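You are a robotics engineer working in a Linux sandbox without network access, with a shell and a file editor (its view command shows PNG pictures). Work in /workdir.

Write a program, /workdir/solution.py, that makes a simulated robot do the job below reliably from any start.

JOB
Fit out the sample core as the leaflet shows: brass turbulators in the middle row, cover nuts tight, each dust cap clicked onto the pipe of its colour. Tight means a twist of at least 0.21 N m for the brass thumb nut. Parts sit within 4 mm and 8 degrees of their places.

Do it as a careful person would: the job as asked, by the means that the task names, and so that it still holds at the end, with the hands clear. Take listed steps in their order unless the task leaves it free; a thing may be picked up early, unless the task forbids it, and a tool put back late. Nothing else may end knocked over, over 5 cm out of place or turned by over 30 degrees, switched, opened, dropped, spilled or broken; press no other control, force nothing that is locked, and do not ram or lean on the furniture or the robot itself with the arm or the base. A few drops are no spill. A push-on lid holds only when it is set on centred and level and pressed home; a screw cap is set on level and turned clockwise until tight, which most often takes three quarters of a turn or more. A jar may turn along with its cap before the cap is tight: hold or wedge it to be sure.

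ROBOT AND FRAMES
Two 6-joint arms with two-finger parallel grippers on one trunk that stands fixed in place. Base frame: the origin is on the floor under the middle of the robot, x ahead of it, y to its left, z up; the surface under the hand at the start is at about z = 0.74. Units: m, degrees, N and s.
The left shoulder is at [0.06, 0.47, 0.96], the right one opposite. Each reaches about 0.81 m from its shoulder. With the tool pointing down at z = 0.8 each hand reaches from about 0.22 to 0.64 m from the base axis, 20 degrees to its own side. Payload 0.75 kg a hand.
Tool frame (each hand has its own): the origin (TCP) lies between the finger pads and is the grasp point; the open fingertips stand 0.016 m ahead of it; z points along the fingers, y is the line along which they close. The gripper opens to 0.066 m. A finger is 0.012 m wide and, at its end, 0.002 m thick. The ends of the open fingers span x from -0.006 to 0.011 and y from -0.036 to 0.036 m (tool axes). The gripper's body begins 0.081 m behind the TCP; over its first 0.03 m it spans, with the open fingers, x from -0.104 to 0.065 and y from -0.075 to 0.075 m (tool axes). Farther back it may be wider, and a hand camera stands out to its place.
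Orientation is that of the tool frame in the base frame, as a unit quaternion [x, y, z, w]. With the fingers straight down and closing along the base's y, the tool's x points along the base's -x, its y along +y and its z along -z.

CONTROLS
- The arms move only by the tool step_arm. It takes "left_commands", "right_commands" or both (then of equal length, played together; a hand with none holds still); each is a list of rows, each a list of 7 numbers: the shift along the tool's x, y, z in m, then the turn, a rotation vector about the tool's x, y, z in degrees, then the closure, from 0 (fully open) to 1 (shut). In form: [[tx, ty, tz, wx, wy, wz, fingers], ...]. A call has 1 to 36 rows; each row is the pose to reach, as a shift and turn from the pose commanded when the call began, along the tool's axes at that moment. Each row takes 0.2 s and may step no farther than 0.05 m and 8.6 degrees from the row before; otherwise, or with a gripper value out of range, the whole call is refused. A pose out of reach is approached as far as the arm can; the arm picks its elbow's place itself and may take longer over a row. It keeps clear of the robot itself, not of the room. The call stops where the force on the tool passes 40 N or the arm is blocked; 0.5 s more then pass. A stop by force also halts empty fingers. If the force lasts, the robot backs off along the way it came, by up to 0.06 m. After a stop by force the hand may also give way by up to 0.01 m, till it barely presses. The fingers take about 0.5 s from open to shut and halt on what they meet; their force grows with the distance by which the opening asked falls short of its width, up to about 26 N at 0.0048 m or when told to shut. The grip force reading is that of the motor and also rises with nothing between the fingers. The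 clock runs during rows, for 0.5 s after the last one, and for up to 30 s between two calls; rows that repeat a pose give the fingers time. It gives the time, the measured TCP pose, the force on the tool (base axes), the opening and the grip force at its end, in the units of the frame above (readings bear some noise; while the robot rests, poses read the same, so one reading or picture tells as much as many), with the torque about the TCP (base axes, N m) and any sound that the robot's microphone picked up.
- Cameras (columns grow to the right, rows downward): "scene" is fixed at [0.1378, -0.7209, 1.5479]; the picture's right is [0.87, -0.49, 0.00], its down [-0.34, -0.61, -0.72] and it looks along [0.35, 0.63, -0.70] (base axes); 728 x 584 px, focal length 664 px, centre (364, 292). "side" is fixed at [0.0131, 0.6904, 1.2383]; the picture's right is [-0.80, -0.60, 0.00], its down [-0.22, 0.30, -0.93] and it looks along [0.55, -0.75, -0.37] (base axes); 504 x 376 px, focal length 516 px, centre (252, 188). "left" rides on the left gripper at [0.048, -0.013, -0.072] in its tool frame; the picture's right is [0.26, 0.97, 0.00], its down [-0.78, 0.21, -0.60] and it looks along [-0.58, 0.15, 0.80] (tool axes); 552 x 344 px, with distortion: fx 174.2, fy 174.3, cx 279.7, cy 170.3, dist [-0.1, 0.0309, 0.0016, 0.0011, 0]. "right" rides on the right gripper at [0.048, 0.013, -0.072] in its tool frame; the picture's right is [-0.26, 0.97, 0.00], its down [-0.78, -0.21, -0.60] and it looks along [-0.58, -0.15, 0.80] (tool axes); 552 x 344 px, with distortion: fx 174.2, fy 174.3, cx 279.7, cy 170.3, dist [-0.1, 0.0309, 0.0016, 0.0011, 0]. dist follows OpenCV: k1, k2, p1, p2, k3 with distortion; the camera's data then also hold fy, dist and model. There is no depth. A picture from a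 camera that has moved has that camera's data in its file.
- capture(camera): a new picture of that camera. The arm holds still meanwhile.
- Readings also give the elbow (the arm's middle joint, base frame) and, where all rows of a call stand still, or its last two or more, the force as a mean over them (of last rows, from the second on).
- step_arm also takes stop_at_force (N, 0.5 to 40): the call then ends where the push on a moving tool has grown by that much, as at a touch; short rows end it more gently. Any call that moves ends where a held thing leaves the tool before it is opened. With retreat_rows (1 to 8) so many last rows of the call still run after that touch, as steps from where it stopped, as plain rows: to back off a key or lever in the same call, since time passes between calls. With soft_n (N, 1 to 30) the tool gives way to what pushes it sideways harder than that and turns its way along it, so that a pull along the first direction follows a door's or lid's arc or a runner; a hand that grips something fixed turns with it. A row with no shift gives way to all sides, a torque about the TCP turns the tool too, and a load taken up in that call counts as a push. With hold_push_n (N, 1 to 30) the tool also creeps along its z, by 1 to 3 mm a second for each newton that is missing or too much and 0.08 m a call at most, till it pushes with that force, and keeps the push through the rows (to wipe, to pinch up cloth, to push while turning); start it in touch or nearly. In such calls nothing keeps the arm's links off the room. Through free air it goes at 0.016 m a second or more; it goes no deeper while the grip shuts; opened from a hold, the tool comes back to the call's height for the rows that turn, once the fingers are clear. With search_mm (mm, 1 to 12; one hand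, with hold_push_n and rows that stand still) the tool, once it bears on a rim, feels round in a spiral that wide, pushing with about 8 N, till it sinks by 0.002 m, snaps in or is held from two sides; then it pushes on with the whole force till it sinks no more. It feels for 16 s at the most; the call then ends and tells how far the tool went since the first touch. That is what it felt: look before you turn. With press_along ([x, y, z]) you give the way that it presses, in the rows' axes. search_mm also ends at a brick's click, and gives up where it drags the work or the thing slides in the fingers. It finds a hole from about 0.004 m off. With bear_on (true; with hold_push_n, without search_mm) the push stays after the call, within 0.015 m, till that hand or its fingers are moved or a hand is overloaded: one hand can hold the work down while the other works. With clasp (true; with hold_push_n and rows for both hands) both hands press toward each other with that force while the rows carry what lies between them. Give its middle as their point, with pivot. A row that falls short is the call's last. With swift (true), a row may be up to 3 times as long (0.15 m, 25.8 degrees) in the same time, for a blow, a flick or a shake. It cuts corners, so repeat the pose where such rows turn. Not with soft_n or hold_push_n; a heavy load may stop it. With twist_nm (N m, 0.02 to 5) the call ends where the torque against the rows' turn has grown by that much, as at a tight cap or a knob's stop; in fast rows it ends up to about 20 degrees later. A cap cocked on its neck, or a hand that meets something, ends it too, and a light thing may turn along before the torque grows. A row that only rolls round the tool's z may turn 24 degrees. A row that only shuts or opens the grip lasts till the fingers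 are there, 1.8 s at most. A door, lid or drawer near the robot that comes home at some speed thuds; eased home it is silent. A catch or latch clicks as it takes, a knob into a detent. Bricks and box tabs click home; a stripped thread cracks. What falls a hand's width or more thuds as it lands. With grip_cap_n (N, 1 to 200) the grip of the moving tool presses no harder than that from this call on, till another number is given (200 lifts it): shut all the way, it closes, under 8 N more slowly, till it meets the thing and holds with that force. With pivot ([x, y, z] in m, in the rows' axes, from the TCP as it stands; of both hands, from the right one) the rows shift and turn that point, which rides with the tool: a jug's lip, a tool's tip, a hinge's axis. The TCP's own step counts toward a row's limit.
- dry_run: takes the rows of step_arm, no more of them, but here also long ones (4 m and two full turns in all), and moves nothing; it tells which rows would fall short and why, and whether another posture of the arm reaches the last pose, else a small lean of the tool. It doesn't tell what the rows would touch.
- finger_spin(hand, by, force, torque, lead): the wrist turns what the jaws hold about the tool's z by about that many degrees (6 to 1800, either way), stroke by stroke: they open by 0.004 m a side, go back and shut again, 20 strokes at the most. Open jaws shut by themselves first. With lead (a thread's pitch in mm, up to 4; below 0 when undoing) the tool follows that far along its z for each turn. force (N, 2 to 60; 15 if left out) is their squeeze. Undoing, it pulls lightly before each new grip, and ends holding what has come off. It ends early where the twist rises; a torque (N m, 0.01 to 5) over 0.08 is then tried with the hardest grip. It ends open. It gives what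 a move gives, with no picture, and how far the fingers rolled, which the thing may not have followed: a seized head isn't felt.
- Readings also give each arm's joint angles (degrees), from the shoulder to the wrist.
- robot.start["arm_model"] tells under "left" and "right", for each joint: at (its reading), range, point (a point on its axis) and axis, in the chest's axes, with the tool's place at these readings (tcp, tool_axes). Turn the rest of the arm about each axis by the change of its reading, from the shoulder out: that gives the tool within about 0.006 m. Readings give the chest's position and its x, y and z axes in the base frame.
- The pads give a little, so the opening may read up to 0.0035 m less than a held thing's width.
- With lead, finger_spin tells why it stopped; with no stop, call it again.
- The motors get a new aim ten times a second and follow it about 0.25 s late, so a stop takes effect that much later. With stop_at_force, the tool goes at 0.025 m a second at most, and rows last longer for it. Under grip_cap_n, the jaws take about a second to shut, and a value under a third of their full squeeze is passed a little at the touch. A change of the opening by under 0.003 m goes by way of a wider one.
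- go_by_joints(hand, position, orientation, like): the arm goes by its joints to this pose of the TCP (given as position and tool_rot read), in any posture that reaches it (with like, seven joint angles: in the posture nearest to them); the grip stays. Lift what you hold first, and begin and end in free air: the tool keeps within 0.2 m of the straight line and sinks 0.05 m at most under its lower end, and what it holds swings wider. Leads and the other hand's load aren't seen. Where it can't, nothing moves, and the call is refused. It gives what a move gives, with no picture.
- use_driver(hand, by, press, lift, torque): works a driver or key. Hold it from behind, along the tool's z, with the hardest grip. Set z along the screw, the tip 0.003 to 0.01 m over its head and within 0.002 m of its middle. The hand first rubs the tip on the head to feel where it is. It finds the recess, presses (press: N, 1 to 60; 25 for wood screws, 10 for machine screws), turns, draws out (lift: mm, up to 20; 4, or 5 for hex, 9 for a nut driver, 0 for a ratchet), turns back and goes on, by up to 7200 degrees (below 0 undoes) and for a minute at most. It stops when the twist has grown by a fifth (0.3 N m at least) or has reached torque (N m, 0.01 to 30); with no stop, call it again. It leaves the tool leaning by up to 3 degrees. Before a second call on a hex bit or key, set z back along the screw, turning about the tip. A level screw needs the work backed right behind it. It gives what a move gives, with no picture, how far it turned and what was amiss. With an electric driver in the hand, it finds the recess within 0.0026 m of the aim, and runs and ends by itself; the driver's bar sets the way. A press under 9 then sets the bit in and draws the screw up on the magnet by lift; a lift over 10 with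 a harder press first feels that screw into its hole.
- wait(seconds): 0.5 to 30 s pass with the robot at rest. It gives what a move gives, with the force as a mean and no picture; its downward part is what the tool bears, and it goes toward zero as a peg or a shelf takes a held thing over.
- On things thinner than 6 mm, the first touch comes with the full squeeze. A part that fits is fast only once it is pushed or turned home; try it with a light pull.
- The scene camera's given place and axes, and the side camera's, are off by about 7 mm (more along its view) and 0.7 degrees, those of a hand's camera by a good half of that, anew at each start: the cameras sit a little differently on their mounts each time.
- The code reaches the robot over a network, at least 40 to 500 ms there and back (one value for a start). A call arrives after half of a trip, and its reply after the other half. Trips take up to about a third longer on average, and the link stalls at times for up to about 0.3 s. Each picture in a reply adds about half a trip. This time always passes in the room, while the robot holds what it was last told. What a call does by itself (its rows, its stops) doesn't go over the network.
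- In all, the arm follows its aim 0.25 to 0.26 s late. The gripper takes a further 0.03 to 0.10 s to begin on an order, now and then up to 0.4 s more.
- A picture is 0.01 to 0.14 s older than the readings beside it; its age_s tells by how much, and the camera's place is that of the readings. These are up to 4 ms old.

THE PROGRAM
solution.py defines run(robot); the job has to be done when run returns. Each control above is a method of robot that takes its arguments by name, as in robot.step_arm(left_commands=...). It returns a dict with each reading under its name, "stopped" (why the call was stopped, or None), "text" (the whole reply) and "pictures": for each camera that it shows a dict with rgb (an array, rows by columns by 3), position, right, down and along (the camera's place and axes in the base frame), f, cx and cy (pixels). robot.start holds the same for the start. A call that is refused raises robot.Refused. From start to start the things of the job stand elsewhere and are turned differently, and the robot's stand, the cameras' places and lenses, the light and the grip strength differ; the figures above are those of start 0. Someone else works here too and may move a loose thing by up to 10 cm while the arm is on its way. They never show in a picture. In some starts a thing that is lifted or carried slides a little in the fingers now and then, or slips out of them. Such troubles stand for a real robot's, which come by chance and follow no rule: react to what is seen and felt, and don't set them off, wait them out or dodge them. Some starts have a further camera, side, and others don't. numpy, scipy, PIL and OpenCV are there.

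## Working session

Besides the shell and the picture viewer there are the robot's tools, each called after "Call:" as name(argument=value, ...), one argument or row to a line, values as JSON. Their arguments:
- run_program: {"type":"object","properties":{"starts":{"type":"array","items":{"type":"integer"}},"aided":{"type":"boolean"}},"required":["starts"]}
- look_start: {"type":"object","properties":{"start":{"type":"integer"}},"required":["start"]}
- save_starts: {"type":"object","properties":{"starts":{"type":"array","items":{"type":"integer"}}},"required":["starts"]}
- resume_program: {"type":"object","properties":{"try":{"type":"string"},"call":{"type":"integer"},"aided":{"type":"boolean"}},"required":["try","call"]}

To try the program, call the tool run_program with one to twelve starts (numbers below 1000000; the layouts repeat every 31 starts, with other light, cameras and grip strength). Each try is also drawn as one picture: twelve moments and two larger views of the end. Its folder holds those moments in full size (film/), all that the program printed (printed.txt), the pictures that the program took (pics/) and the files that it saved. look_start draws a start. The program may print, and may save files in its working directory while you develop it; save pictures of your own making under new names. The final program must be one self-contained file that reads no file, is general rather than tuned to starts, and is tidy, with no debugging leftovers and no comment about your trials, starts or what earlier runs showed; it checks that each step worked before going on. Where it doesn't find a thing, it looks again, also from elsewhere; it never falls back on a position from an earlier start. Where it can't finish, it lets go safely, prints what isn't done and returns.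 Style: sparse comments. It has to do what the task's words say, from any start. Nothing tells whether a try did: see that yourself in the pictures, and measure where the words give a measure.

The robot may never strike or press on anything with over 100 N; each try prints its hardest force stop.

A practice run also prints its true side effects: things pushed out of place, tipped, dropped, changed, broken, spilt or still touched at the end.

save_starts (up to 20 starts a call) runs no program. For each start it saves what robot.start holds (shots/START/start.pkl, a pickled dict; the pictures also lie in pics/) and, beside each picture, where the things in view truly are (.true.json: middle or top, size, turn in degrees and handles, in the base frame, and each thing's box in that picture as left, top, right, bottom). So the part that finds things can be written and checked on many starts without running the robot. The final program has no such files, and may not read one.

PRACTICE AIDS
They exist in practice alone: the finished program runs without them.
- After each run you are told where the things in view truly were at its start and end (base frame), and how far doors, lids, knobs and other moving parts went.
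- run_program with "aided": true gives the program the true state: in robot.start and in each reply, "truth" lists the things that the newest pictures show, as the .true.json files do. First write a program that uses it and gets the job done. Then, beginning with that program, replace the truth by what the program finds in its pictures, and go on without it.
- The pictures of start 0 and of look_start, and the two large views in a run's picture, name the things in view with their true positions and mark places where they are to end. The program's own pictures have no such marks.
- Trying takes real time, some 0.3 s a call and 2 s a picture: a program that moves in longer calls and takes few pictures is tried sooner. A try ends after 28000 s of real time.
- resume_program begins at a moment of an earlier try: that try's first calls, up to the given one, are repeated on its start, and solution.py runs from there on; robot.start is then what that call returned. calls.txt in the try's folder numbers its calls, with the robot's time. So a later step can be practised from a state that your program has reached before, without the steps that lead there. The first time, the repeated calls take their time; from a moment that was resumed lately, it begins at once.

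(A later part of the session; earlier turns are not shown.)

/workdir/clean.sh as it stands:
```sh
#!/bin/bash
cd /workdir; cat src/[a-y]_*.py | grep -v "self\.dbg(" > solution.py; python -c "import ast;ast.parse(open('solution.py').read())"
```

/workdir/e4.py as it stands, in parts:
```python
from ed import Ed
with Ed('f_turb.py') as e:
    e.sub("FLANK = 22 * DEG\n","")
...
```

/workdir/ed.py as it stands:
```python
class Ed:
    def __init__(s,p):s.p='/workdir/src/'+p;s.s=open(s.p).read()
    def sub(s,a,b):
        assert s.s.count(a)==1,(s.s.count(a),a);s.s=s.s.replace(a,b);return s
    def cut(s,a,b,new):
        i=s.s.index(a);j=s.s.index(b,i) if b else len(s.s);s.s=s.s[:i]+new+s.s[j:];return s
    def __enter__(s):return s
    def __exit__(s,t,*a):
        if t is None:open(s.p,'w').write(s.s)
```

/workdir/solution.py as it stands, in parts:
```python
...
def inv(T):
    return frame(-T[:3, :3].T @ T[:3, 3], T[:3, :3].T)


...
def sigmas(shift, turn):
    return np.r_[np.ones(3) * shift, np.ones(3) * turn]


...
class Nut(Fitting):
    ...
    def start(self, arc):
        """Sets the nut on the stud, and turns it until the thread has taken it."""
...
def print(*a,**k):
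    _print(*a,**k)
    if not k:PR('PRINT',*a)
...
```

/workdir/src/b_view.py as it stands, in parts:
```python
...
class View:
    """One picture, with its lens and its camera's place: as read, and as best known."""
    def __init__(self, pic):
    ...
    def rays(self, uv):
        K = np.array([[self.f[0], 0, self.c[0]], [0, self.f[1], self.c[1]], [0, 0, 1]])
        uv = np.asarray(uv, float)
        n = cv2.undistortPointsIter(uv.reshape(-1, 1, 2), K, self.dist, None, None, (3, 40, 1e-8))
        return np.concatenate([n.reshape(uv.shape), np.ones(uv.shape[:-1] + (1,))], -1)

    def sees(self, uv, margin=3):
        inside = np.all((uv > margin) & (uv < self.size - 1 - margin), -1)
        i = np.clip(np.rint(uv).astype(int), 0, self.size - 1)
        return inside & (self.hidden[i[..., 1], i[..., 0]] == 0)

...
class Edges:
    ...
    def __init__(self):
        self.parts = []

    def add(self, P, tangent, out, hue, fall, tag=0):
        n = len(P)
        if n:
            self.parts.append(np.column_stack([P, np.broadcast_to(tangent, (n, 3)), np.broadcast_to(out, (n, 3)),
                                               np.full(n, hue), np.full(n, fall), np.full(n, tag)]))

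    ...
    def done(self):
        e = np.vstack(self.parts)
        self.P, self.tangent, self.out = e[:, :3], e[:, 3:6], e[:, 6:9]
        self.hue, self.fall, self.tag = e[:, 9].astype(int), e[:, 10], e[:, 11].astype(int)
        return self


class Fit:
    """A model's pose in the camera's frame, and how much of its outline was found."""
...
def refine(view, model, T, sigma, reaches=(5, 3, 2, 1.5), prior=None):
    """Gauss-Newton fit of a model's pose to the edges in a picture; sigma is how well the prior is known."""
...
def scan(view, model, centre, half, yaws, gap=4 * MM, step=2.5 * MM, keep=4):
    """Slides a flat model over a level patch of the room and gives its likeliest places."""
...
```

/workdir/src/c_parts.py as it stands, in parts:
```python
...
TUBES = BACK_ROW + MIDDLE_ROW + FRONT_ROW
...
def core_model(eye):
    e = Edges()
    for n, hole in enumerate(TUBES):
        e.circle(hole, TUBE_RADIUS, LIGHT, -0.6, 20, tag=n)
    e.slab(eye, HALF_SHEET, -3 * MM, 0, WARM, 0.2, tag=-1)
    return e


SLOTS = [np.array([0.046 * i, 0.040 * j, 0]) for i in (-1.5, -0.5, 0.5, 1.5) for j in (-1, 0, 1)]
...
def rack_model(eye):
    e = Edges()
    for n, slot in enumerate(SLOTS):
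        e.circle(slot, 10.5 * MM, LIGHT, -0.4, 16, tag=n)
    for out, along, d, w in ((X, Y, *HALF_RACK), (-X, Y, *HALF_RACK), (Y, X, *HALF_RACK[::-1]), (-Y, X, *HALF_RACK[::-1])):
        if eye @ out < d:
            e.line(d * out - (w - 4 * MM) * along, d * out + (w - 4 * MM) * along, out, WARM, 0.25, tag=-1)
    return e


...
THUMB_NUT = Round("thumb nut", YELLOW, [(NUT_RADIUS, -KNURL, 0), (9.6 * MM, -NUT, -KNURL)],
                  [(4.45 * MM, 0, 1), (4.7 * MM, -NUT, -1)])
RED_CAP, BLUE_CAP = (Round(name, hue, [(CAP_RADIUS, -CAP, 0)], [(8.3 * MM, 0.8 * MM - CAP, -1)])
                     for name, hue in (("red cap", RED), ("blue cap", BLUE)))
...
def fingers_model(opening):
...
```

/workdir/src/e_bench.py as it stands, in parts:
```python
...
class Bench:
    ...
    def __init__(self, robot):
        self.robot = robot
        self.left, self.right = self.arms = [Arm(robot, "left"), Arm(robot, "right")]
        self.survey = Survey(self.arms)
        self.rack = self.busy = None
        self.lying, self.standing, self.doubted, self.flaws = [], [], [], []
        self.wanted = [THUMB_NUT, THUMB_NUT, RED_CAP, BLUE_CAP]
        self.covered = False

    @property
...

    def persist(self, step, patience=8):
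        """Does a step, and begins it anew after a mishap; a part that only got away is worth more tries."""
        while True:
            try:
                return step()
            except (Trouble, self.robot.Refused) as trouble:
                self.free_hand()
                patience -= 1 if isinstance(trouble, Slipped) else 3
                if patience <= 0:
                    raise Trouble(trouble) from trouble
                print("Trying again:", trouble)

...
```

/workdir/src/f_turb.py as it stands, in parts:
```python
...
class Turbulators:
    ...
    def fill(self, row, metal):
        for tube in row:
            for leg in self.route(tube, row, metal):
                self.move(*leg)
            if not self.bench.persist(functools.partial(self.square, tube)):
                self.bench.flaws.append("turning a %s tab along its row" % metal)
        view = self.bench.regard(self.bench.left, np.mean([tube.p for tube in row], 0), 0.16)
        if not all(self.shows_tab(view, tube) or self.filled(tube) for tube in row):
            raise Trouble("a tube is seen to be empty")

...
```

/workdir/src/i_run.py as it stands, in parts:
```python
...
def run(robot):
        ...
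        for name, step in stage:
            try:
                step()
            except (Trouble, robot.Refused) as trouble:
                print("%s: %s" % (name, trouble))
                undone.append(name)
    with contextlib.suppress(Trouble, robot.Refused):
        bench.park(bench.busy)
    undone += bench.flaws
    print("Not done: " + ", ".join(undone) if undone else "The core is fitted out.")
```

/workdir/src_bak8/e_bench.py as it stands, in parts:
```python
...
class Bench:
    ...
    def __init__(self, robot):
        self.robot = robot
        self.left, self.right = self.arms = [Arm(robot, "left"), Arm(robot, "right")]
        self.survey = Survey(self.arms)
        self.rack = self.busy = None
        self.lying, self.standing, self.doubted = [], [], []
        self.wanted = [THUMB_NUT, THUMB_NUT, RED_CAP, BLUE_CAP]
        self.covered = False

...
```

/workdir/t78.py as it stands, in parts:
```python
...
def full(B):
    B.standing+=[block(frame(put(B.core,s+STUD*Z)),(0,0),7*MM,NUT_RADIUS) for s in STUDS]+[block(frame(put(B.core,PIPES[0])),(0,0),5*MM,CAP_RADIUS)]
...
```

```bash
cd /workdir && python - <<'E'
from ed import Ed
with Ed('f_turb.py') as e:
    e.sub('''                self.bench.flaws.append("turning a %s tab along its row" % metal)
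''','''                self.bench.askew += 1
''')
with Ed('e_bench.py') as e:
    e.sub("self.lying, self.standing, self.doubted, self.flaws = [], [], [], []","self.lying, self.standing, self.doubted = [], [], []")
    e.sub("        self.covered = False\n","        self.covered, self.askew = False, 0\n")
    e.sub("patience=8","patience=12")
    e.sub("patience -= 1 if isinstance(trouble, Slipped) else 3","patience -= 1 if isinstance(trouble, Slipped) else 4")
with Ed('i_run.py') as e:
    e.sub('''    undone += bench.flaws
''','''    if bench.askew:
        undone.append("turning %d of the turbulators' tabs along their rows" % bench.askew)
''')
E
./clean.sh && wc -l solution.py && grep -nE "dbg|PR\(|open\(|pickle|truth|print\(" solution.py; python -m pyflakes solution.py 2>&1 | head; python - <<'E'
import ast,re,collections
s=open('/workdir/solution.py').read();t=ast.parse(s)
names=set()
for n in ast.walk(t):
    if isinstance(n,(ast.FunctionDef,ast.ClassDef)):names.add(n.name)
    if isinstance(n,ast.Name) and isinstance(n.ctx,ast.Store):names.add(n.id)
    if isinstance(n,ast.Attribute) and isinstance(n.ctx,ast.Store):names.add(n.attr)
c=collections.Counter(re.findall(r'\w+',s))
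print('used once:',[n for n in names if c[n]==1]);print('longest line',max(map(len,s.split('\n'))))
E
grep -n "#" solution.py; cat src/b_view.py
```

```text
2237 solution.py
1149:                print("Trying again:", trouble)
2231:                print("%s: %s" % (name, trouble))
2237:    print("Not done: " + ", ".join(undone) if undone else "The core is fitted out.")
python3.13: No module named pyflakes
used once: ['rays']
longest line 129
30:# ---------------------------------------------------------------- frames
112:# ---------------------------------------------------------------- pictures and edge fitting
259:    for _ in range(2):  # the edge lies where the light is halfway between that of its two sides
387:# ---------------------------------------------------------------- the parts' shapes
669:# ---------------------------------------------------------------- arms
1088:# ---------------------------------------------------------------- finding things
1347:# ---------------------------------------------------------------- turbulators
1597:# ---------------------------------------------------------------- gasket and cover
1860:# ---------------------------------------------------------------- nuts and caps
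2104:        if turn > 40 * DEG and not stopped:  # the gripped nut leads the hand round the stud's true axis
2205:# ---------------------------------------------------------------- the job
# ---------------------------------------------------------------- pictures and edge fitting

LIGHT, WARM, GREEN, RED, BLUE, YELLOW, ANY = range(7)
HUES = np.array([[0.3, 0.4, 0.3], [1.0, -0.6, -0.4], [-1.0, 1.0, 0.0], [1.0, -1.0, 0.0],
                 [-0.5, -0.5, 1.0], [0.7, 0.3, -1.0], [0, 0, 0]], np.float32)


def logs(light):
    return np.log(light + 0.006) / 2.2


def fallen(step, hue, fall):
    """How much of the expected fall in hue a step in colour shows."""
    size = np.linalg.norm(step @ HUES[:3].T * np.float32([1, 2, 2]), axis=-1) if np.any(hue == ANY) else 0
    return np.where(hue == ANY, size, np.sum(step * HUES[hue], -1)) / fall


class View:
    """One picture, with its lens and its camera's place: as read, and as best known."""

    def __init__(self, pic):
        self.rgb = np.ascontiguousarray(pic["rgb"])
        self.read = frame(pic["position"], squared_up(np.transpose([pic["right"], pic["down"], pic["along"]])))
        self.pose = self.read
        self.f = np.array([pic["f"], pic.get("fy", pic["f"])], float)
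        self.c = np.array([pic["cx"], pic["cy"]], float) - 0.5
        self.dist = np.array(pic.get("dist", np.zeros(5)), float)
        self.size = np.array(self.rgb.shape[1::-1])
        self.hidden = np.zeros(self.rgb.shape[:2], np.uint8)
        self.light = (self.rgb.astype(np.float32) / 255) ** 2.2
        self.softened = logs(cv2.GaussianBlur(self.light, (0, 0), 0.6))

    def project(self, P):
        z = np.maximum(P[..., 2], 1e-3)
        x, y = np.clip(P[..., 0] / z, -3, 3), np.clip(P[..., 1] / z, -3, 3)
        k1, k2, p1, p2, k3 = self.dist
        r = x * x + y * y
        g = 1 + r * (k1 + r * (k2 + r * k3))
        bent = np.stack([x * g + 2 * p1 * x * y + p2 * (r + 2 * x * x),
                         y * g + p1 * (r + 2 * y * y) + 2 * p2 * x * y], -1)
        return bent * self.f + self.c

    def rays(self, uv):
        K = np.array([[self.f[0], 0, self.c[0]], [0, self.f[1], self.c[1]], [0, 0, 1]])
        uv = np.asarray(uv, float)
        n = cv2.undistortPointsIter(uv.reshape(-1, 1, 2), K, self.dist, None, None, (3, 40, 1e-8))
        return np.concatenate([n.reshape(uv.shape), np.ones(uv.shape[:-1] + (1,))], -1)

    def sees(self, uv, margin=3):
        inside = np.all((uv > margin) & (uv < self.size - 1 - margin), -1)
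        i = np.clip(np.rint(uv).astype(int), 0, self.size - 1)
        return inside & (self.hidden[i[..., 1], i[..., 0]] == 0)

    def hide(self, P, margin=1):
        """Marks as hidden what lies behind the hull of these points (camera frame)."""
        uv = np.clip(self.project(P[P[:, 2] > 2 * MM]), -2000, 2000)
        if len(uv) > 2:
            hull = cv2.convexHull(np.rint(uv * 8).astype(np.int32))
            cv2.fillConvexPoly(self.hidden, hull, 1, shift=3)
            cv2.polylines(self.hidden, [hull], True, 1, 2 * margin + 1, shift=3)

    def sample(self, uv, picture=None):
        m = uv.reshape(len(uv), -1, 2).astype(np.float32)
        got = cv2.remap(self.light if picture is None else picture, m, None, cv2.INTER_LINEAR,
                        borderMode=cv2.BORDER_REPLICATE)
        return got.reshape(uv.shape[:-1] + (3,))

    def plan_view(self, T, half, step):
        """The plane z = 0 of T (in the camera's frame) seen square on; rows run along its x."""
        xs, ys = (np.arange(-h, h + step / 2, step) for h in half)
        grid = np.stack(np.broadcast_arrays(xs[:, None], ys[None, :], 0.0), -1)
        uv = self.project(put(T, grid))
        return self.sample(uv), self.sees(uv, 1), grid


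class Edges:
    """Points on a model's outlines, each with its tangent, its outward side and the hue that falls there."""

    def __init__(self):
        self.parts = []

    def add(self, P, tangent, out, hue, fall, tag=0):
        n = len(P)
        if n:
            self.parts.append(np.column_stack([P, np.broadcast_to(tangent, (n, 3)), np.broadcast_to(out, (n, 3)),
                                               np.full(n, hue), np.full(n, fall), np.full(n, tag)]))

    def line(self, a, b, out, hue, fall, step=5 * MM, tag=0):
        a, b = np.asarray(a, float), np.asarray(b, float)
        n = max(2, int(norm(b - a) / step))
        self.add(a + (np.arange(n)[:, None] + 0.5) / n * (b - a), unit(b - a), out, hue, fall, tag)

    def circle(self, centre, radius, hue, fall, n=20, facing=None, tag=0):
        a = (np.arange(n) + 0.5) * 2 * np.pi / n
        out = np.column_stack([np.cos(a), np.sin(a), np.zeros(n)])
        if facing is not None:
            out = out[out @ unit(facing * (X + Y)) > 0.15]
        self.add(np.asarray(centre) + radius * out, np.cross(Z, out), out, hue, fall, tag)

    def slab(self, eye, half, low, high, hue, fall, step=5 * MM, window=False, tag=0):
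        """The outline of a flat box, or of a window in one, seen from above."""
        for out, along, d, w in ((X, Y, *half), (-X, Y, *half), (Y, X, *half[::-1]), (-Y, X, *half[::-1])):
            near = (eye @ out > d) != window
            mid = d * out + (low if near else high) * Z
            ends = (w - 2 * MM) * along
            self.line(mid - ends, mid + ends, -out if window else out, hue, fall, step, tag)

    def done(self):
        e = np.vstack(self.parts)
        self.P, self.tangent, self.out = e[:, :3], e[:, 3:6], e[:, 6:9]
        self.hue, self.fall, self.tag = e[:, 9].astype(int), e[:, 10], e[:, 11].astype(int)
        return self


class Fit:
    """A model's pose in the camera's frame, and how much of its outline was found."""

    def __init__(self, T, found, shown, tag, rms, cov):
        self.T, self.found, self.shown, self.tag, self.rms, self.cov = T, found, shown, tag, rms, cov
        self.count = int(found.sum())
        self.share = self.count / max(int(shown.sum()), 1)
        self.score = 2 * self.count - int(shown.sum())


def edges_of(model, T):
    return model(inv(T)[:3, 3]).done()


def find_edges(view, T, e, reach):
    """Looks across each model edge for the nearest fitting step in its hue."""
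    P = put(T, e.P)
    uv = view.project(P)
    along = unit(view.project(P + 1e-4 * e.tangent @ T[:3, :3].T) - uv)
    across = np.column_stack([-along[:, 1], along[:, 0]])
    across *= np.sign(np.sum(across * (view.project(P + 1e-4 * e.out @ T[:3, :3].T) - uv), 1))[:, None]
    shown = view.sees(uv) & view.sees(uv + 1.5 * across) & view.sees(uv - 1.5 * across) & (P[:, 2] > 0.01)
    s = np.arange(-np.ceil(reach) - 4, np.ceil(reach) + 4.1, 0.5)
    line = uv[:, None] + s[:, None] * across[:, None]
    light = sum(view.sample(line + k * along[:, None]) for k in (-0.8, 0, 0.8)) / 3
    c = logs(light)
    drop = np.zeros(c.shape[:2])
    drop[:, 3:-3] = fallen((c[:, :-6] + c[:, 1:-5] + c[:, 2:-4] - c[:, 4:-2] - c[:, 5:-1] - c[:, 6:]) / 3,
                           e.hue[:, None], e.fall[:, None])
    peak = (drop >= np.roll(drop, 1, 1)) & (drop > np.roll(drop, -1, 1)) & (drop > 0.2) & (np.abs(s) < reach + 1)
    merit = np.minimum(drop, 1.0) * np.exp(-0.5 * (s / (0.8 * reach)) ** 2) * peak
    k, rows = merit.argmax(1), np.arange(len(P))
    offset = s[k]
    for _ in range(2):  # the edge lies where the light is halfway between that of its two sides
        mid = np.rint((offset - s[0]) / 0.5).astype(int)
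        near = light[rows[:, None], np.clip(mid[:, None] + np.arange(-5, 6), 0, len(s) - 1)]
        a, b = near[:, :2].mean(1), near[:, -2:].mean(1)
        w = np.where(e.hue[:, None] == ANY, unit(logs(a) - logs(b)), HUES[e.hue]) / ((a + b) / 2 + 0.006)
        span = np.sum((a - b) * w, 1)
        part = np.einsum("nsc,nc->ns", near[:, 2:-2] - b[:, None], w) / np.where(abs(span) > 1e-3, span, 1)[:, None]
        offset = np.clip(s[0] + 0.5 * (mid + np.clip(part, 0, 1).sum(1) - 3.5), s[k] - 1.5, s[k] + 1.5)
    found = shown & (merit[rows, k] > 0) & view.sees(uv + offset[:, None] * across)
    return uv + offset[:, None] * across, across, np.minimum(drop[rows, k], 1.0) * found, shown


def refine(view, model, T, sigma, reaches=(5, 3, 2, 1.5), prior=None):
    """Gauss-Newton fit of a model's pose to the edges in a picture; sigma is how well the prior is known."""
    prior = T if prior is None else prior
    sigma = np.maximum(sigma, 1e-7)
    for reach in reaches:
        e = edges_of(model, T)
        target, across, strength, shown = find_edges(view, T, e, reach)
        for scale in (0.5 * reach, 0.3 * reach, 0.25 * reach):
            uv = view.project(put(T, e.P))
            miss = np.sum((target - uv) * across, 1)
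            J = np.column_stack([np.sum((view.project(put(T @ twist(d), e.P)) - uv) * across, 1) / 1e-6
                                 for d in np.eye(6) * 1e-6])
            w = strength / (1 + (miss / scale) ** 2) ** 2 / (0.5 + 0.5 * scale) ** 2
            H = J.T @ (J * w[:, None]) + np.diag(sigma ** -2.0)
            T = T @ twist(np.linalg.solve(H, J.T @ (w * miss) + untwist(inv(T) @ prior) / sigma ** 2))
    miss = np.sum((target - view.project(put(T, e.P))) * across, 1)
    found = (strength > 0.25) & (np.abs(miss) < 0.9)
    rms = float(np.sqrt(np.mean(miss[found] ** 2))) if found.any() else 9.0
    return Fit(T, found, shown, e.tag, rms, np.linalg.inv(H))


def contrast(view, e, T, moves, gap, pick=slice(None)):
    """How well each of a model's edge points lies on an edge of the picture, for many moves of a pose."""
    P = np.stack([e.P[pick] - gap * e.out[pick], e.P[pick] + gap * e.out[pick]]).reshape(-1, 3)
    R = T[:3, :3] @ Rotation.from_rotvec(moves[:, 3:]).as_matrix()
    Q = P.astype(np.float32) @ R.transpose(0, 2, 1).astype(np.float32) + put(T, moves[:, :3])[:, None]
    uv = view.project(Q).reshape(len(moves), 2, -1, 2)
    value = view.sample(uv, view.softened)
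    gain = fallen(value[:, 0] - value[:, 1], e.hue[pick], e.fall[pick])
    gain = np.where(e.hue[pick] == ANY, np.tanh(gain), np.clip(gain, -0.5, 1))
    return np.where(view.sees(uv, 1).all(1), gain, 0.25)


def search(view, model, T, draw, gap=2.5 * MM, count=700, rounds=5):
    """Coarse search: poses drawn about T are bred toward the best contrast across the model's edges."""
    rng = np.random.default_rng(0)
    e = edges_of(model, T)
    uv = view.project(put(T, e.P))
    pick = np.flatnonzero(np.all((uv > -40) & (uv < view.size + 40), 1))
    if len(pick) < 8:
        return T
    pick = rng.permutation(pick)[:140]
    z = rng.normal(size=(3 * count, draw.shape[1]))
    z[0] = 0
    for k in range(rounds):
        score = contrast(view, e, T, z @ draw.T, gap, pick).sum(1) - 0.5 * np.sum(z * z, 1)
        best = z[np.argsort(-score)[:max(3, 24 >> k)]]
        z = best[rng.integers(len(best), size=count)] + rng.normal(size=(count, z.shape[1])) * 0.3 * 0.62 ** k
        z[:len(best)] = best
    return T @ twist(draw @ best[0])


def match(view, model, T, sigma, gap, count=300):
    """The best pose near T for a model whose edges may have any hue, and how clear its outline is there."""
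    T = search(view, model, T, np.diag(sigma), gap, count)
    return T, float(contrast(view, edges_of(model, T), T, np.zeros((1, 6)), gap).mean())


def spread(T, sigma, swing):
    """Columns that span where a thing may appear: its own doubt, and the camera's swinging about the hand."""
    R, p = T[:3, :3], T[:3, 3] - 0.09 * Z
    return np.column_stack([np.diag(sigma)] + [swing * np.r_[R.T @ np.cross(a, p), R.T @ a] for a in np.eye(3)])


def appears(view, model, T, share=0.5):
    """Where a level thing that is expected at T appears to lie from the arm's present posture."""
    T = inv(view.pose) @ T
    T = search(view, model, T, spread(T, sigmas(2.5 * MM, DEG) * (1, 1, 1, 0.1, 0.1, 1), 0.3 * DEG), 1.5 * MM, 400)
    fit = refine(view, model, T, sigmas(4 * MM, 0.5 * DEG), (3, 2, 1.5))
    return view.pose @ fit.T if fit.count > 60 and fit.share > share else None


def scan(view, model, centre, half, yaws, gap=4 * MM, step=2.5 * MM, keep=4):
    """Slides a flat model over a level patch of the room and gives its likeliest places."""
    pad = int(0.14 / step)
    light, seen, grid = view.plan_view(inv(view.pose) @ frame(centre), np.add(half, pad * step), step)
    hues = logs(cv2.GaussianBlur(light, (0, 0), 0.8)) @ HUES.T
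    hues[~seen] = np.nan
    hues = np.ascontiguousarray(hues.transpose(2, 0, 1))
    rows, cols = np.subtract(seen.shape, 2 * pad)
    best, turn = np.full((rows, cols), -1e9), np.zeros((rows, cols))
    for yaw in yaws:
        e = edges_of(model, flat(-Z, yaw))
        pick = np.flatnonzero(np.abs(e.P[:, 2]) < 5 * MM)
        score = np.zeros((rows, cols), np.float32)
        for n in pick[::1 + len(pick) // 110]:
            (a, b), (c, d) = (pad + np.rint(put(flat(0, yaw), e.P[n] + g * e.out[n])[:2] / step).astype(int)
                              for g in (-gap, gap))
            gain = (hues[e.hue[n], a:a + rows, b:b + cols] - hues[e.hue[n], c:c + rows, d:d + cols]) / e.fall[n]
            score += np.nan_to_num(np.clip(gain, -0.5, 1), nan=0.1)
        turn[score > best] = yaw
        best = np.maximum(best, score)
    places = []
    for _ in range(keep):
        i, j = np.unravel_index(best.argmax(), best.shape)
        places.append(flat(centre + grid[i + pad, j + pad], turn[i, j]))
        best[max(i - 5, 0):i + 6, max(j - 5, 0):j + 6] = -1e9
    return places


def tone(view, P):
    uv = view.project(put(inv(view.pose), P))
    seen = view.sees(uv, 1)
    return np.median(logs(view.sample(uv[seen][None]))[0] @ HUES.T, 0) if seen.mean() > 0.4 else None


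def spots(view, hue, centre, half, keep=8):
    """Where a level patch of the room shows small spots of a hue."""
    light, seen, grid = view.plan_view(inv(view.pose) @ frame(centre), half, 2 * MM)
    value = logs(light) @ HUES[hue]
    value = np.where(seen, value - np.median(value[seen] if seen.any() else 0), 0).astype(np.float32)
    score = cv2.GaussianBlur(value, (0, 0), 3) - cv2.GaussianBlur(value, (0, 0), 9)
    peaks = np.argwhere((score == cv2.dilate(score, np.ones((9, 9)))) & (score > 0.08))
    return [centre + grid[i, j] for i, j in sorted(peaks, key=lambda peak: -score[tuple(peak)])[:keep]]
```

View /workdir/runs/054_start126/film.png

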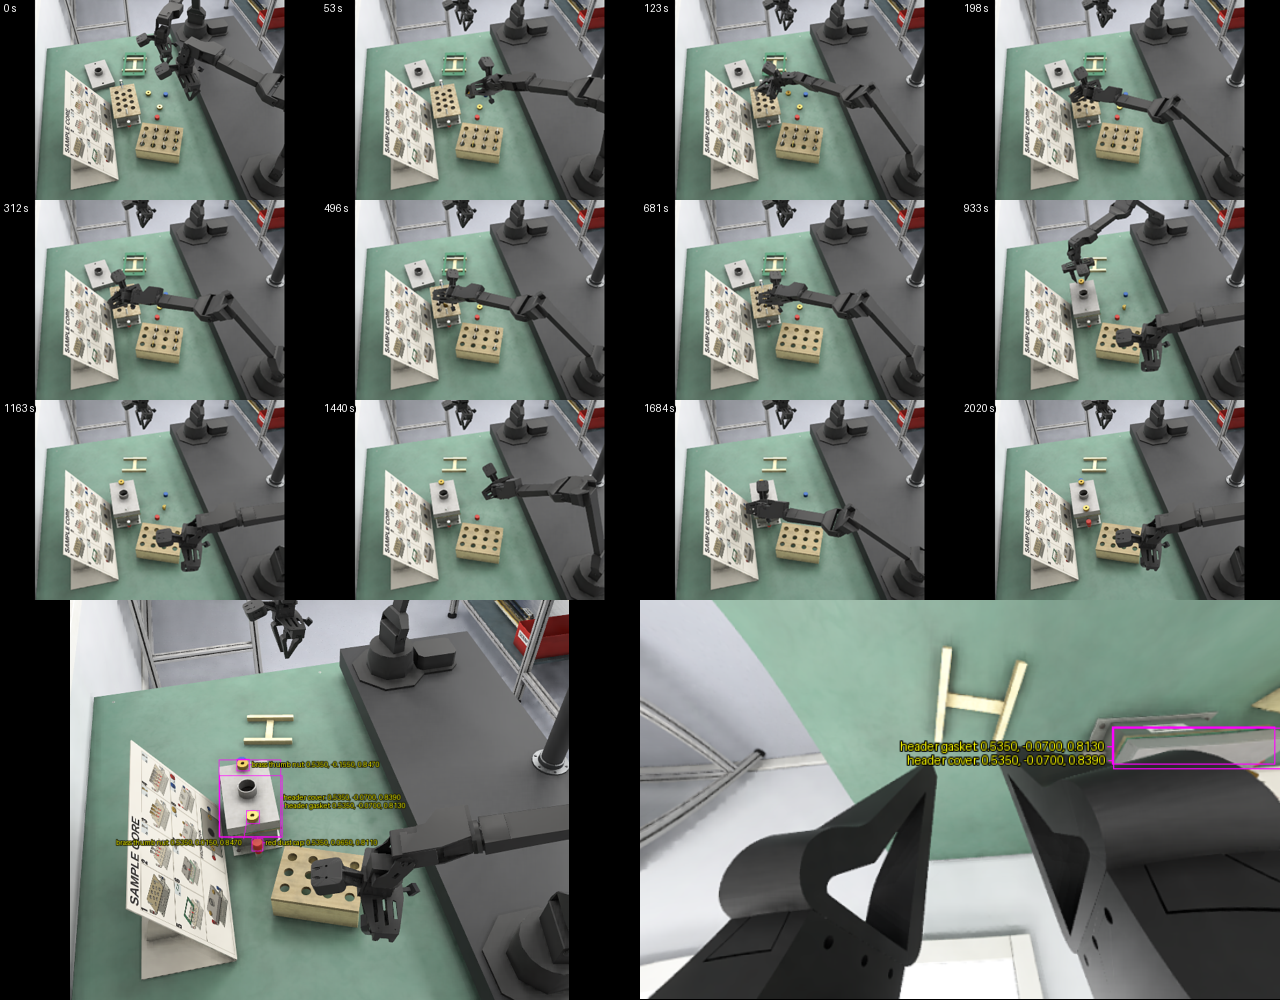

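```bash
cd /workdir && for w in rays rms '\.tag' 'tag=' '\.found' '\.shown' '\.cov' '\.force\b' '\.source' 'unmoved' 'FRESH' 'GREEN' 'WARM' 'BAND' 'KNURL' 'STAND\b' 'hoisted' 'mount_read' 'facing'; do echo "$w: $(grep -cE "$w" solution.py)  $(grep -nE "$w" solution.py | cut -d: -f1 | tr '\n' ' ')"; done; grep -nE "\.tag|\.rms|\.found|\.shown|\.force\b" solution.py | cut -c1-170; sed -n 75,226p src/c_parts.py
```

```text
rays: 2  154 182 
rms: 27  229 230 288 289 669 1044 1045 1048 1061 1064 1082 1097 1101 1102 1124 1244 1276 1301 1303 1490 1492 1521 1551 1976 2010 2014 2211 
\.tag: 3  222 230 289 
tag=: 16  193 199 204 211 402 403 419 422 463 473 478 480 482 483 492 535 
\.found: 1  230 
\.shown: 1  230 
\.cov: 6  230 1052 1106 1115 1248 1857 
\.force\b: 1  796 
\.source: 5  783 1031 1134 1135 1695 
unmoved: 3  1622 1652 1730 
FRESH: 2  677 938 
GREEN: 4  114 460 461 463 
WARM: 4  114 403 422 467 
BAND: 2  413 1314 
KNURL: 2  454 547 
STAND\b: 2  450 1821 
hoisted: 2  843 1689 
mount_read: 4  788 878 1085 1164 
facing: 5  204 207 208 1316 1317 
222:        self.hue, self.fall, self.tag = e[:, 9].astype(int), e[:, 10], e[:, 11].astype(int)
230:        self.T, self.found, self.shown, self.tag, self.rms, self.cov = T, found, shown, tag, rms, cov
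289:    return Fit(T, found, shown, e.tag, rms, np.linalg.inv(H))
796:        self.force = np.array(reply[self.side + "_force"])
    e = Edges()
    e.slab(eye, HALF_SHEET, -GASKET, 0, GREEN, 0.25, 4 * MM)
    e.slab(eye, HALF_WINDOW, -GASKET, 0, GREEN, 0.25, 4 * MM, window=True)
    for stud in STUDS:
        e.circle(stud - GASKET / 2 * Z, 4.2 * MM, GREEN, -0.25, 12, tag=1)
    return e


def cover_model(eye, hue=WARM):
    e = Edges()
    e.slab(eye, HALF_COVER, -COVER, 0, hue, 0.2, 4 * MM)
    for out, along, d, w in ((X, Y, *HALF_COVER), (Y, X, *HALF_COVER[::-1])):
        if abs(eye @ out) > d + 0.02:
            out = out * np.sign(eye @ out)
            e.line(d * out - (w - 2 * MM) * along, d * out + (w - 2 * MM) * along, out, LIGHT, 0.2, 4 * MM, tag=2)
    corners = np.array([(i * HALF_COVER[0], j * HALF_COVER[1], 0) for i in (-1, 1) for j in (-1, 1)])
    sideways = unit(np.cross(Z, corners - eye)) @ eye
    for n, side in ((sideways.argmax(), 1), (sideways.argmin(), -1)) if norm(eye[:2]) > 0.12 else ():
        e.line(corners[n] - 2 * MM * Z, corners[n] - (COVER - 2 * MM) * Z, side * unit(np.cross(Z, corners[n] - eye)),
               hue, 0.2, 2 * MM, tag=3)
    for stud in STUDS:
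        e.circle(stud, 4.9 * MM, LIGHT, -0.5, 14, tag=1)
    if eye[2] > NOZZLE + 0.02:
        e.circle(NOZZLE * Z, 19 * MM, LIGHT, -0.4, 30, tag=4)
    e.circle(0 * Z, NOZZLE_RADIUS, LIGHT, -0.2, 30, eye, tag=5)
    return e


def covered_model(eye):
    """The seated cover, and the pipe at its nearer end."""
    e = cover_model(eye, ANY)
    for pipe in PIPES:
        if eye @ unit(pipe * Y) > 0.09:
            e.circle(pipe - (GASKET + COVER) * Z, PIPE_RADIUS, ANY, 0.25, 40, tag=6)
    return e


def ring(radius, n=18):
    return radius * np.array([heading(a) for a in (np.arange(n) + 0.5) * TURN / n])


def drum_outline(eye, radius, low, high):
    """Points on the outline of a cylinder about z, and their tangents."""
    out = ring(1.0, int(TURN * radius / (2.2 * MM)))
    lines = [np.column_stack([radius * out + z * Z, np.cross(Z, out)])[(out @ eye > radius) != (end * (eye[2] - z) > 0)]
             for z, end in ((low, -1), (high, 1))]
    if norm(eye[:2]) > max(radius, 0.15 * norm(eye)):
        for side in (-1, 1):
            flank = radius * rot(Z * side * np.arccos(radius / norm(eye[:2]))) @ unit(eye * (X + Y))
            lines += [np.r_[flank + z * Z, Z] for z in np.arange(low + MM, high - 0.5 * MM, 2.1 * MM)]
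    return np.hsplit(np.vstack(lines), 2)


class Round:
    """The shape and colour of a nut or a cap; its frame is in its top face."""

    def __init__(self, name, hue, drums, bores):
        self.name, self.hue, self.drums, self.bores = name, hue, drums, bores
        self.radius, self.wall, self.height = drums[0][0], -drums[0][1], -drums[-1][1]
        self.rims = np.vstack([ring(radius) + z * Z for radius, *ends in drums for z in ends])

    def inside(self, P):
        return np.any([(np.hypot(P[..., 0], P[..., 1]) < radius) & (P[..., 2] > low) & (P[..., 2] < high)
                       for radius, low, high in self.drums], 0)

    def model(self, eye):
        e = Edges()
        for radius, low, high in self.drums:
            P, tangent = drum_outline(eye, radius, low, high)
            sight = unit(P - eye)
            out = unit(np.cross(tangent, sight))
            out *= np.sign(np.sum(out * (P - (low + high) / 2 * Z), 1))[:, None]
            clear = ~self.inside(P + 0.5 * MM * out + np.linspace(-0.03, 0.03, 61)[:, None, None] * sight).any(0)
            e.add(P[clear], tangent[clear], out[clear], self.hue, 0.4)
        for radius, z, end in self.bores:
            if end * (eye[2] - z) > 0.25 * norm(eye):
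                e.circle(z * Z, radius, LIGHT, -0.4, 16, tag=1)
        return e

    def colours(self, view, p):
        """Whether a picture shows its colour at a point."""
        own, around = tone(view, p + ring(6.5 * MM)), tone(view, p + ring(26 * MM))
        if own is None or around is None:
            return False
        red, blue, yellow = (own - around)[[RED, BLUE, YELLOW]]
        return self.hue == (RED if red > 0.6 else BLUE if blue > 0.42 else YELLOW if yellow > 0.18 and red > 0.08 else None)


THUMB_NUT = Round("thumb nut", YELLOW, [(NUT_RADIUS, -KNURL, 0), (9.6 * MM, -NUT, -KNURL)],
                  [(4.45 * MM, 0, 1), (4.7 * MM, -NUT, -1)])
RED_CAP, BLUE_CAP = (Round(name, hue, [(CAP_RADIUS, -CAP, 0)], [(8.3 * MM, 0.8 * MM - CAP, -1)])
                     for name, hue in (("red cap", RED), ("blue cap", BLUE)))


class Loose:
    """A nut or a cap on the table or the cover, tipped toward a heading by so many quarter turns."""

    def __init__(self, kind, p, yaw=0.0, turns=0):
        self.kind, self.yaw, self.turns = kind, yaw, turns
        self.floor = TABLE if p[2] < SHEET else COVER_TOP
        self.p = np.r_[p[:2], self.floor + (kind.height - kind.wall / 2, kind.radius, kind.wall / 2)[turns]]
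        self.tip = rot(turns * TURN / 4 * Y)
        self.T = flat(self.p, yaw) @ frame(R=self.tip) @ frame(kind.wall / 2 * Z)

    def block(self):
        kind = self.kind
        if self.turns == 1:
            return block(flat(self.p, self.yaw), (kind.height / 2, kind.radius), kind.radius, MM)
        return block(flat([*self.p[:2], self.floor]), (0, 0), kind.height, kind.radius)

    def veiled(self, eye, blocks):
        """How much of it the obstacles hide from an eye."""
        P = self.p + ring(self.kind.radius, 10)
        lines = P + np.linspace(0, 1, 20)[:, None, None] * (eye - P)
        return np.mean(gaps(lines.reshape(-1, 3), blocks).reshape(20, -1).min(0) < 2 * MM)

    def fitted(self, view):
        """Where a picture shows it if it lies this way, and the fit."""
        doubt = (np.array([[3 * MM, 3 * MM, 1.4 * MM], [1e-3, 1e-3, 0.35 if self.turns == 1 else 1e-3]]) @ abs(self.tip)).ravel()
        T = search(view, self.kind.model, inv(view.pose) @ self.T, np.diag(0.7 * doubt), 1.6 * MM, 80, 4)
        fit = refine(view, self.kind.model, T, doubt, (3, 2, 1.5))
        T = view.pose @ fit.T
        return Loose(self.kind, put(T, -self.kind.wall / 2 * Z), np.arctan2(-T[0, 1], T[1, 1]), self.turns), fit

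    def sight(self, view, lead):
        """How the part lies in a picture, each way being given a lead for its likelihood; None if it is not there."""
        guesses = ([Loose(self.kind, self.p, self.yaw, turns) for turns in (0, 2)]
                   + [Loose(self.kind, self.p, self.yaw + n * TURN / 8, 1) for n in range(8)])
        part, fit = max((guess.fitted(view) for guess in guesses), key=lambda seen: seen[1].score + lead(seen[0]))
        return part if fit.count >= 20 and fit.share > 0.62 and self.kind.colours(view, part.p) else None

    def lies_like(self, other):
        return self.turns == other.turns and abs(wrap(self.yaw - other.yaw)) < 20 * DEG


PAD, PINCH = np.array([2.5 * MM, 0, 10 * MM]), np.array([2 * MM, 0, 14 * MM])


def finger_points(opening, side, points):
    """Points on a finger, given in mm as (x, outward from the pad, z), in the tool's frame."""
    return (np.array(points) * MM + opening / 2 * Y) * (1, side, 1)


def fingers_model(opening):
    def model(eye):
        e = Edges()
        for side in (-1, 1):
            for ends, out, step in (([(4.1, 0.15, 15.5), (-0.2, 0.05, 15.3)], Z - side * Y, 0.8 * MM),
                                    ([(-2.6, 0.3, 12.6), (-21.9, 5.7, -40.2)], -X - side * Y, 4 * MM),
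                                    ([(8.55, 3.55, 12.3), (13.1, 12.9, -9.8)], X + side * Y + Z, 2 * MM)):
                e.line(*finger_points(opening, side, ends), out, LIGHT, -0.5, step)
        return e
```

```bash
cd /workdir && rm -rf src_bak9 && cp -r src src_bak9 && cp solution.py /tmp/old_solution.py && python - <<'E'
import re
from ed import Ed
with Ed('b_view.py') as e:
    e.cut('    def rays(self, uv):','    def sees(','')
    e.sub('''np.full(n, hue), np.full(n, fall), np.full(n, tag)]))''','''np.full(n, hue), np.full(n, fall)]))''')
    e.sub("self.hue, self.fall, self.tag = e[:, 9].astype(int), e[:, 10], e[:, 11].astype(int)","self.hue, self.fall = e[:, 9].astype(int), e[:, 10]")
    e.sub('''    def __init__(self, T, found, shown, tag, rms, cov):
        self.T, self.found, self.shown, self.tag, self.rms, self.cov = T, found, shown, tag, rms, cov
''','''    def __init__(self, T, found, shown, cov):
        self.T, self.cov = T, cov
''')
    e.sub('''    rms = float(np.sqrt(np.mean(miss[found] ** 2))) if found.any() else 9.0
    return Fit(T, found, shown, e.tag, rms, np.linalg.inv(H))''','''    return Fit(T, found, shown, np.linalg.inv(H))''')
    e.s=e.s.replace(', tag=0)',')').replace(', tag)',')')
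with Ed('c_parts.py') as e:
    e.s=re.sub(r', tag=-?\w+\)',')',e.s)
    e.sub('for n, hole in enumerate(TUBES):','for hole in TUBES:')
    e.sub('for n, slot in enumerate(SLOTS):','for slot in SLOTS:')
with Ed('d_arm.py') as e:
    e.sub('''        self.force = np.array(reply[self.side + "_force"])
''','')
E
./clean.sh; grep -n "tag\b" solution.py; diff /tmp/old_solution.py solution.py | grep '^>' | cut -c1-140; ls shots | head -3; cat > /tmp/eq.py <<'E'
import importlib.util,pickle,numpy as np,glob
def load(p,n):
    s=importlib.util.spec_from_file_location(n,p);m=importlib.util.module_from_spec(s);s.loader.exec_module(m);return m
A,B=load('/tmp/old_solution.py','a'),load('/workdir/solution.py','b')
for eye in ([.2,.1,.2],[-.15,-.2,.15],[0.01,0.02,-.1]):
    eye=np.array(eye)
    for name in 'core_model rack_model blade_model tab_model gasket_model cover_model covered_model THUMB_NUT.model RED_CAP.model fingers_model(0.03)'.split():
        a,b=(eval(name,vars(m))(eye).done() for m in (A,B))
        assert all(np.array_equal(getattr(a,k),getattr(b,k)) for k in 'P tangent out hue fall'.split()),name
st=pickle.load(open(sorted(glob.glob('/workdir/shots/*/start.pkl'))[0],'rb'))
r=[]
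for m in (A,B):
    v=m.View(st['pictures']['scene']);T=m.scan(v,m.core_model,np.array([.56,0,m.SHEET]),(.16,.2),np.arange(-24,25,4)*m.DEG,keep=1)[0]
    f=m.refine(v,m.core_model,m.inv(v.pose)@T,m.sigmas(.02,.1));r.append((f.count,f.share,f.score,f.T.sum(),f.cov.sum()))
print(r, r[0]==r[1])
E
python /tmp/eq.py; python - <<'E'
import symtable,builtins,importlib.util
src=open('/workdir/solution.py').read();t=symtable.symtable(src,'s','exec');g={s.get_name() for s in t.get_symbols() if s.is_assigned() or s.is_imported() or s.is_namespace()}
def walk(t):
    for s in t.get_symbols():
        if s.is_global() and s.is_referenced() and s.get_name() not in g and not hasattr(builtins,s.get_name()):print('undefined',t.get_name(),s.get_name())
    for c in t.get_children():walk(c)
walk(t);print('checked')
E
```

```text
>     def add(self, P, tangent, out, hue, fall):
>                                                np.full(n, hue), np.full(n, fall)]))
>     def line(self, a, b, out, hue, fall, step=5 * MM):
>         self.add(a + (np.arange(n)[:, None] + 0.5) / n * (b - a), unit(b - a), out, hue, fall)
>     def circle(self, centre, radius, hue, fall, n=20, facing=None):
>         self.add(np.asarray(centre) + radius * out, np.cross(Z, out), out, hue, fall)
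>     def slab(self, eye, half, low, high, hue, fall, step=5 * MM, window=False):
>             self.line(mid - ends, mid + ends, -out if window else out, hue, fall, step)
>         self.hue, self.fall = e[:, 9].astype(int), e[:, 10]
>     def __init__(self, T, found, shown, cov):
>         self.T, self.cov = T, cov
>     return Fit(T, found, shown, np.linalg.inv(H))
>     for hole in TUBES:
>         e.circle(hole, TUBE_RADIUS, LIGHT, -0.6, 20)
>     e.slab(eye, HALF_SHEET, -3 * MM, 0, WARM, 0.2)
>     for slot in SLOTS:
>         e.circle(slot, 10.5 * MM, LIGHT, -0.4, 16)
>             e.line(d * out - (w - 4 * MM) * along, d * out + (w - 4 * MM) * along, out, WARM, 0.25)
>         e.circle(stud - GASKET / 2 * Z, 4.2 * MM, GREEN, -0.25, 12)
>             e.line(d * out - (w - 2 * MM) * along, d * out + (w - 2 * MM) * along, out, LIGHT, 0.2, 4 * MM)
>                hue, 0.2, 2 * MM)
>         e.circle(stud, 4.9 * MM, LIGHT, -0.5, 14)
>         e.circle(NOZZLE * Z, 19 * MM, LIGHT, -0.4, 30)
>     e.circle(0 * Z, NOZZLE_RADIUS, LIGHT, -0.2, 30, eye)
>             e.circle(pipe - (GASKET + COVER) * Z, PIPE_RADIUS, ANY, 0.25, 40)
>                 e.circle(z * Z, radius, LIGHT, -0.4, 16)
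0
1
10
[(335, 0.9682080924855492, 324, np.float64(1.0643529889054042), np.float64(5.611971008272981e-05)), (335, 0.9682080924855492, 324, np.float64(1.0643529889054042), np.float64(5.611971008272981e-05))] True
checked
```

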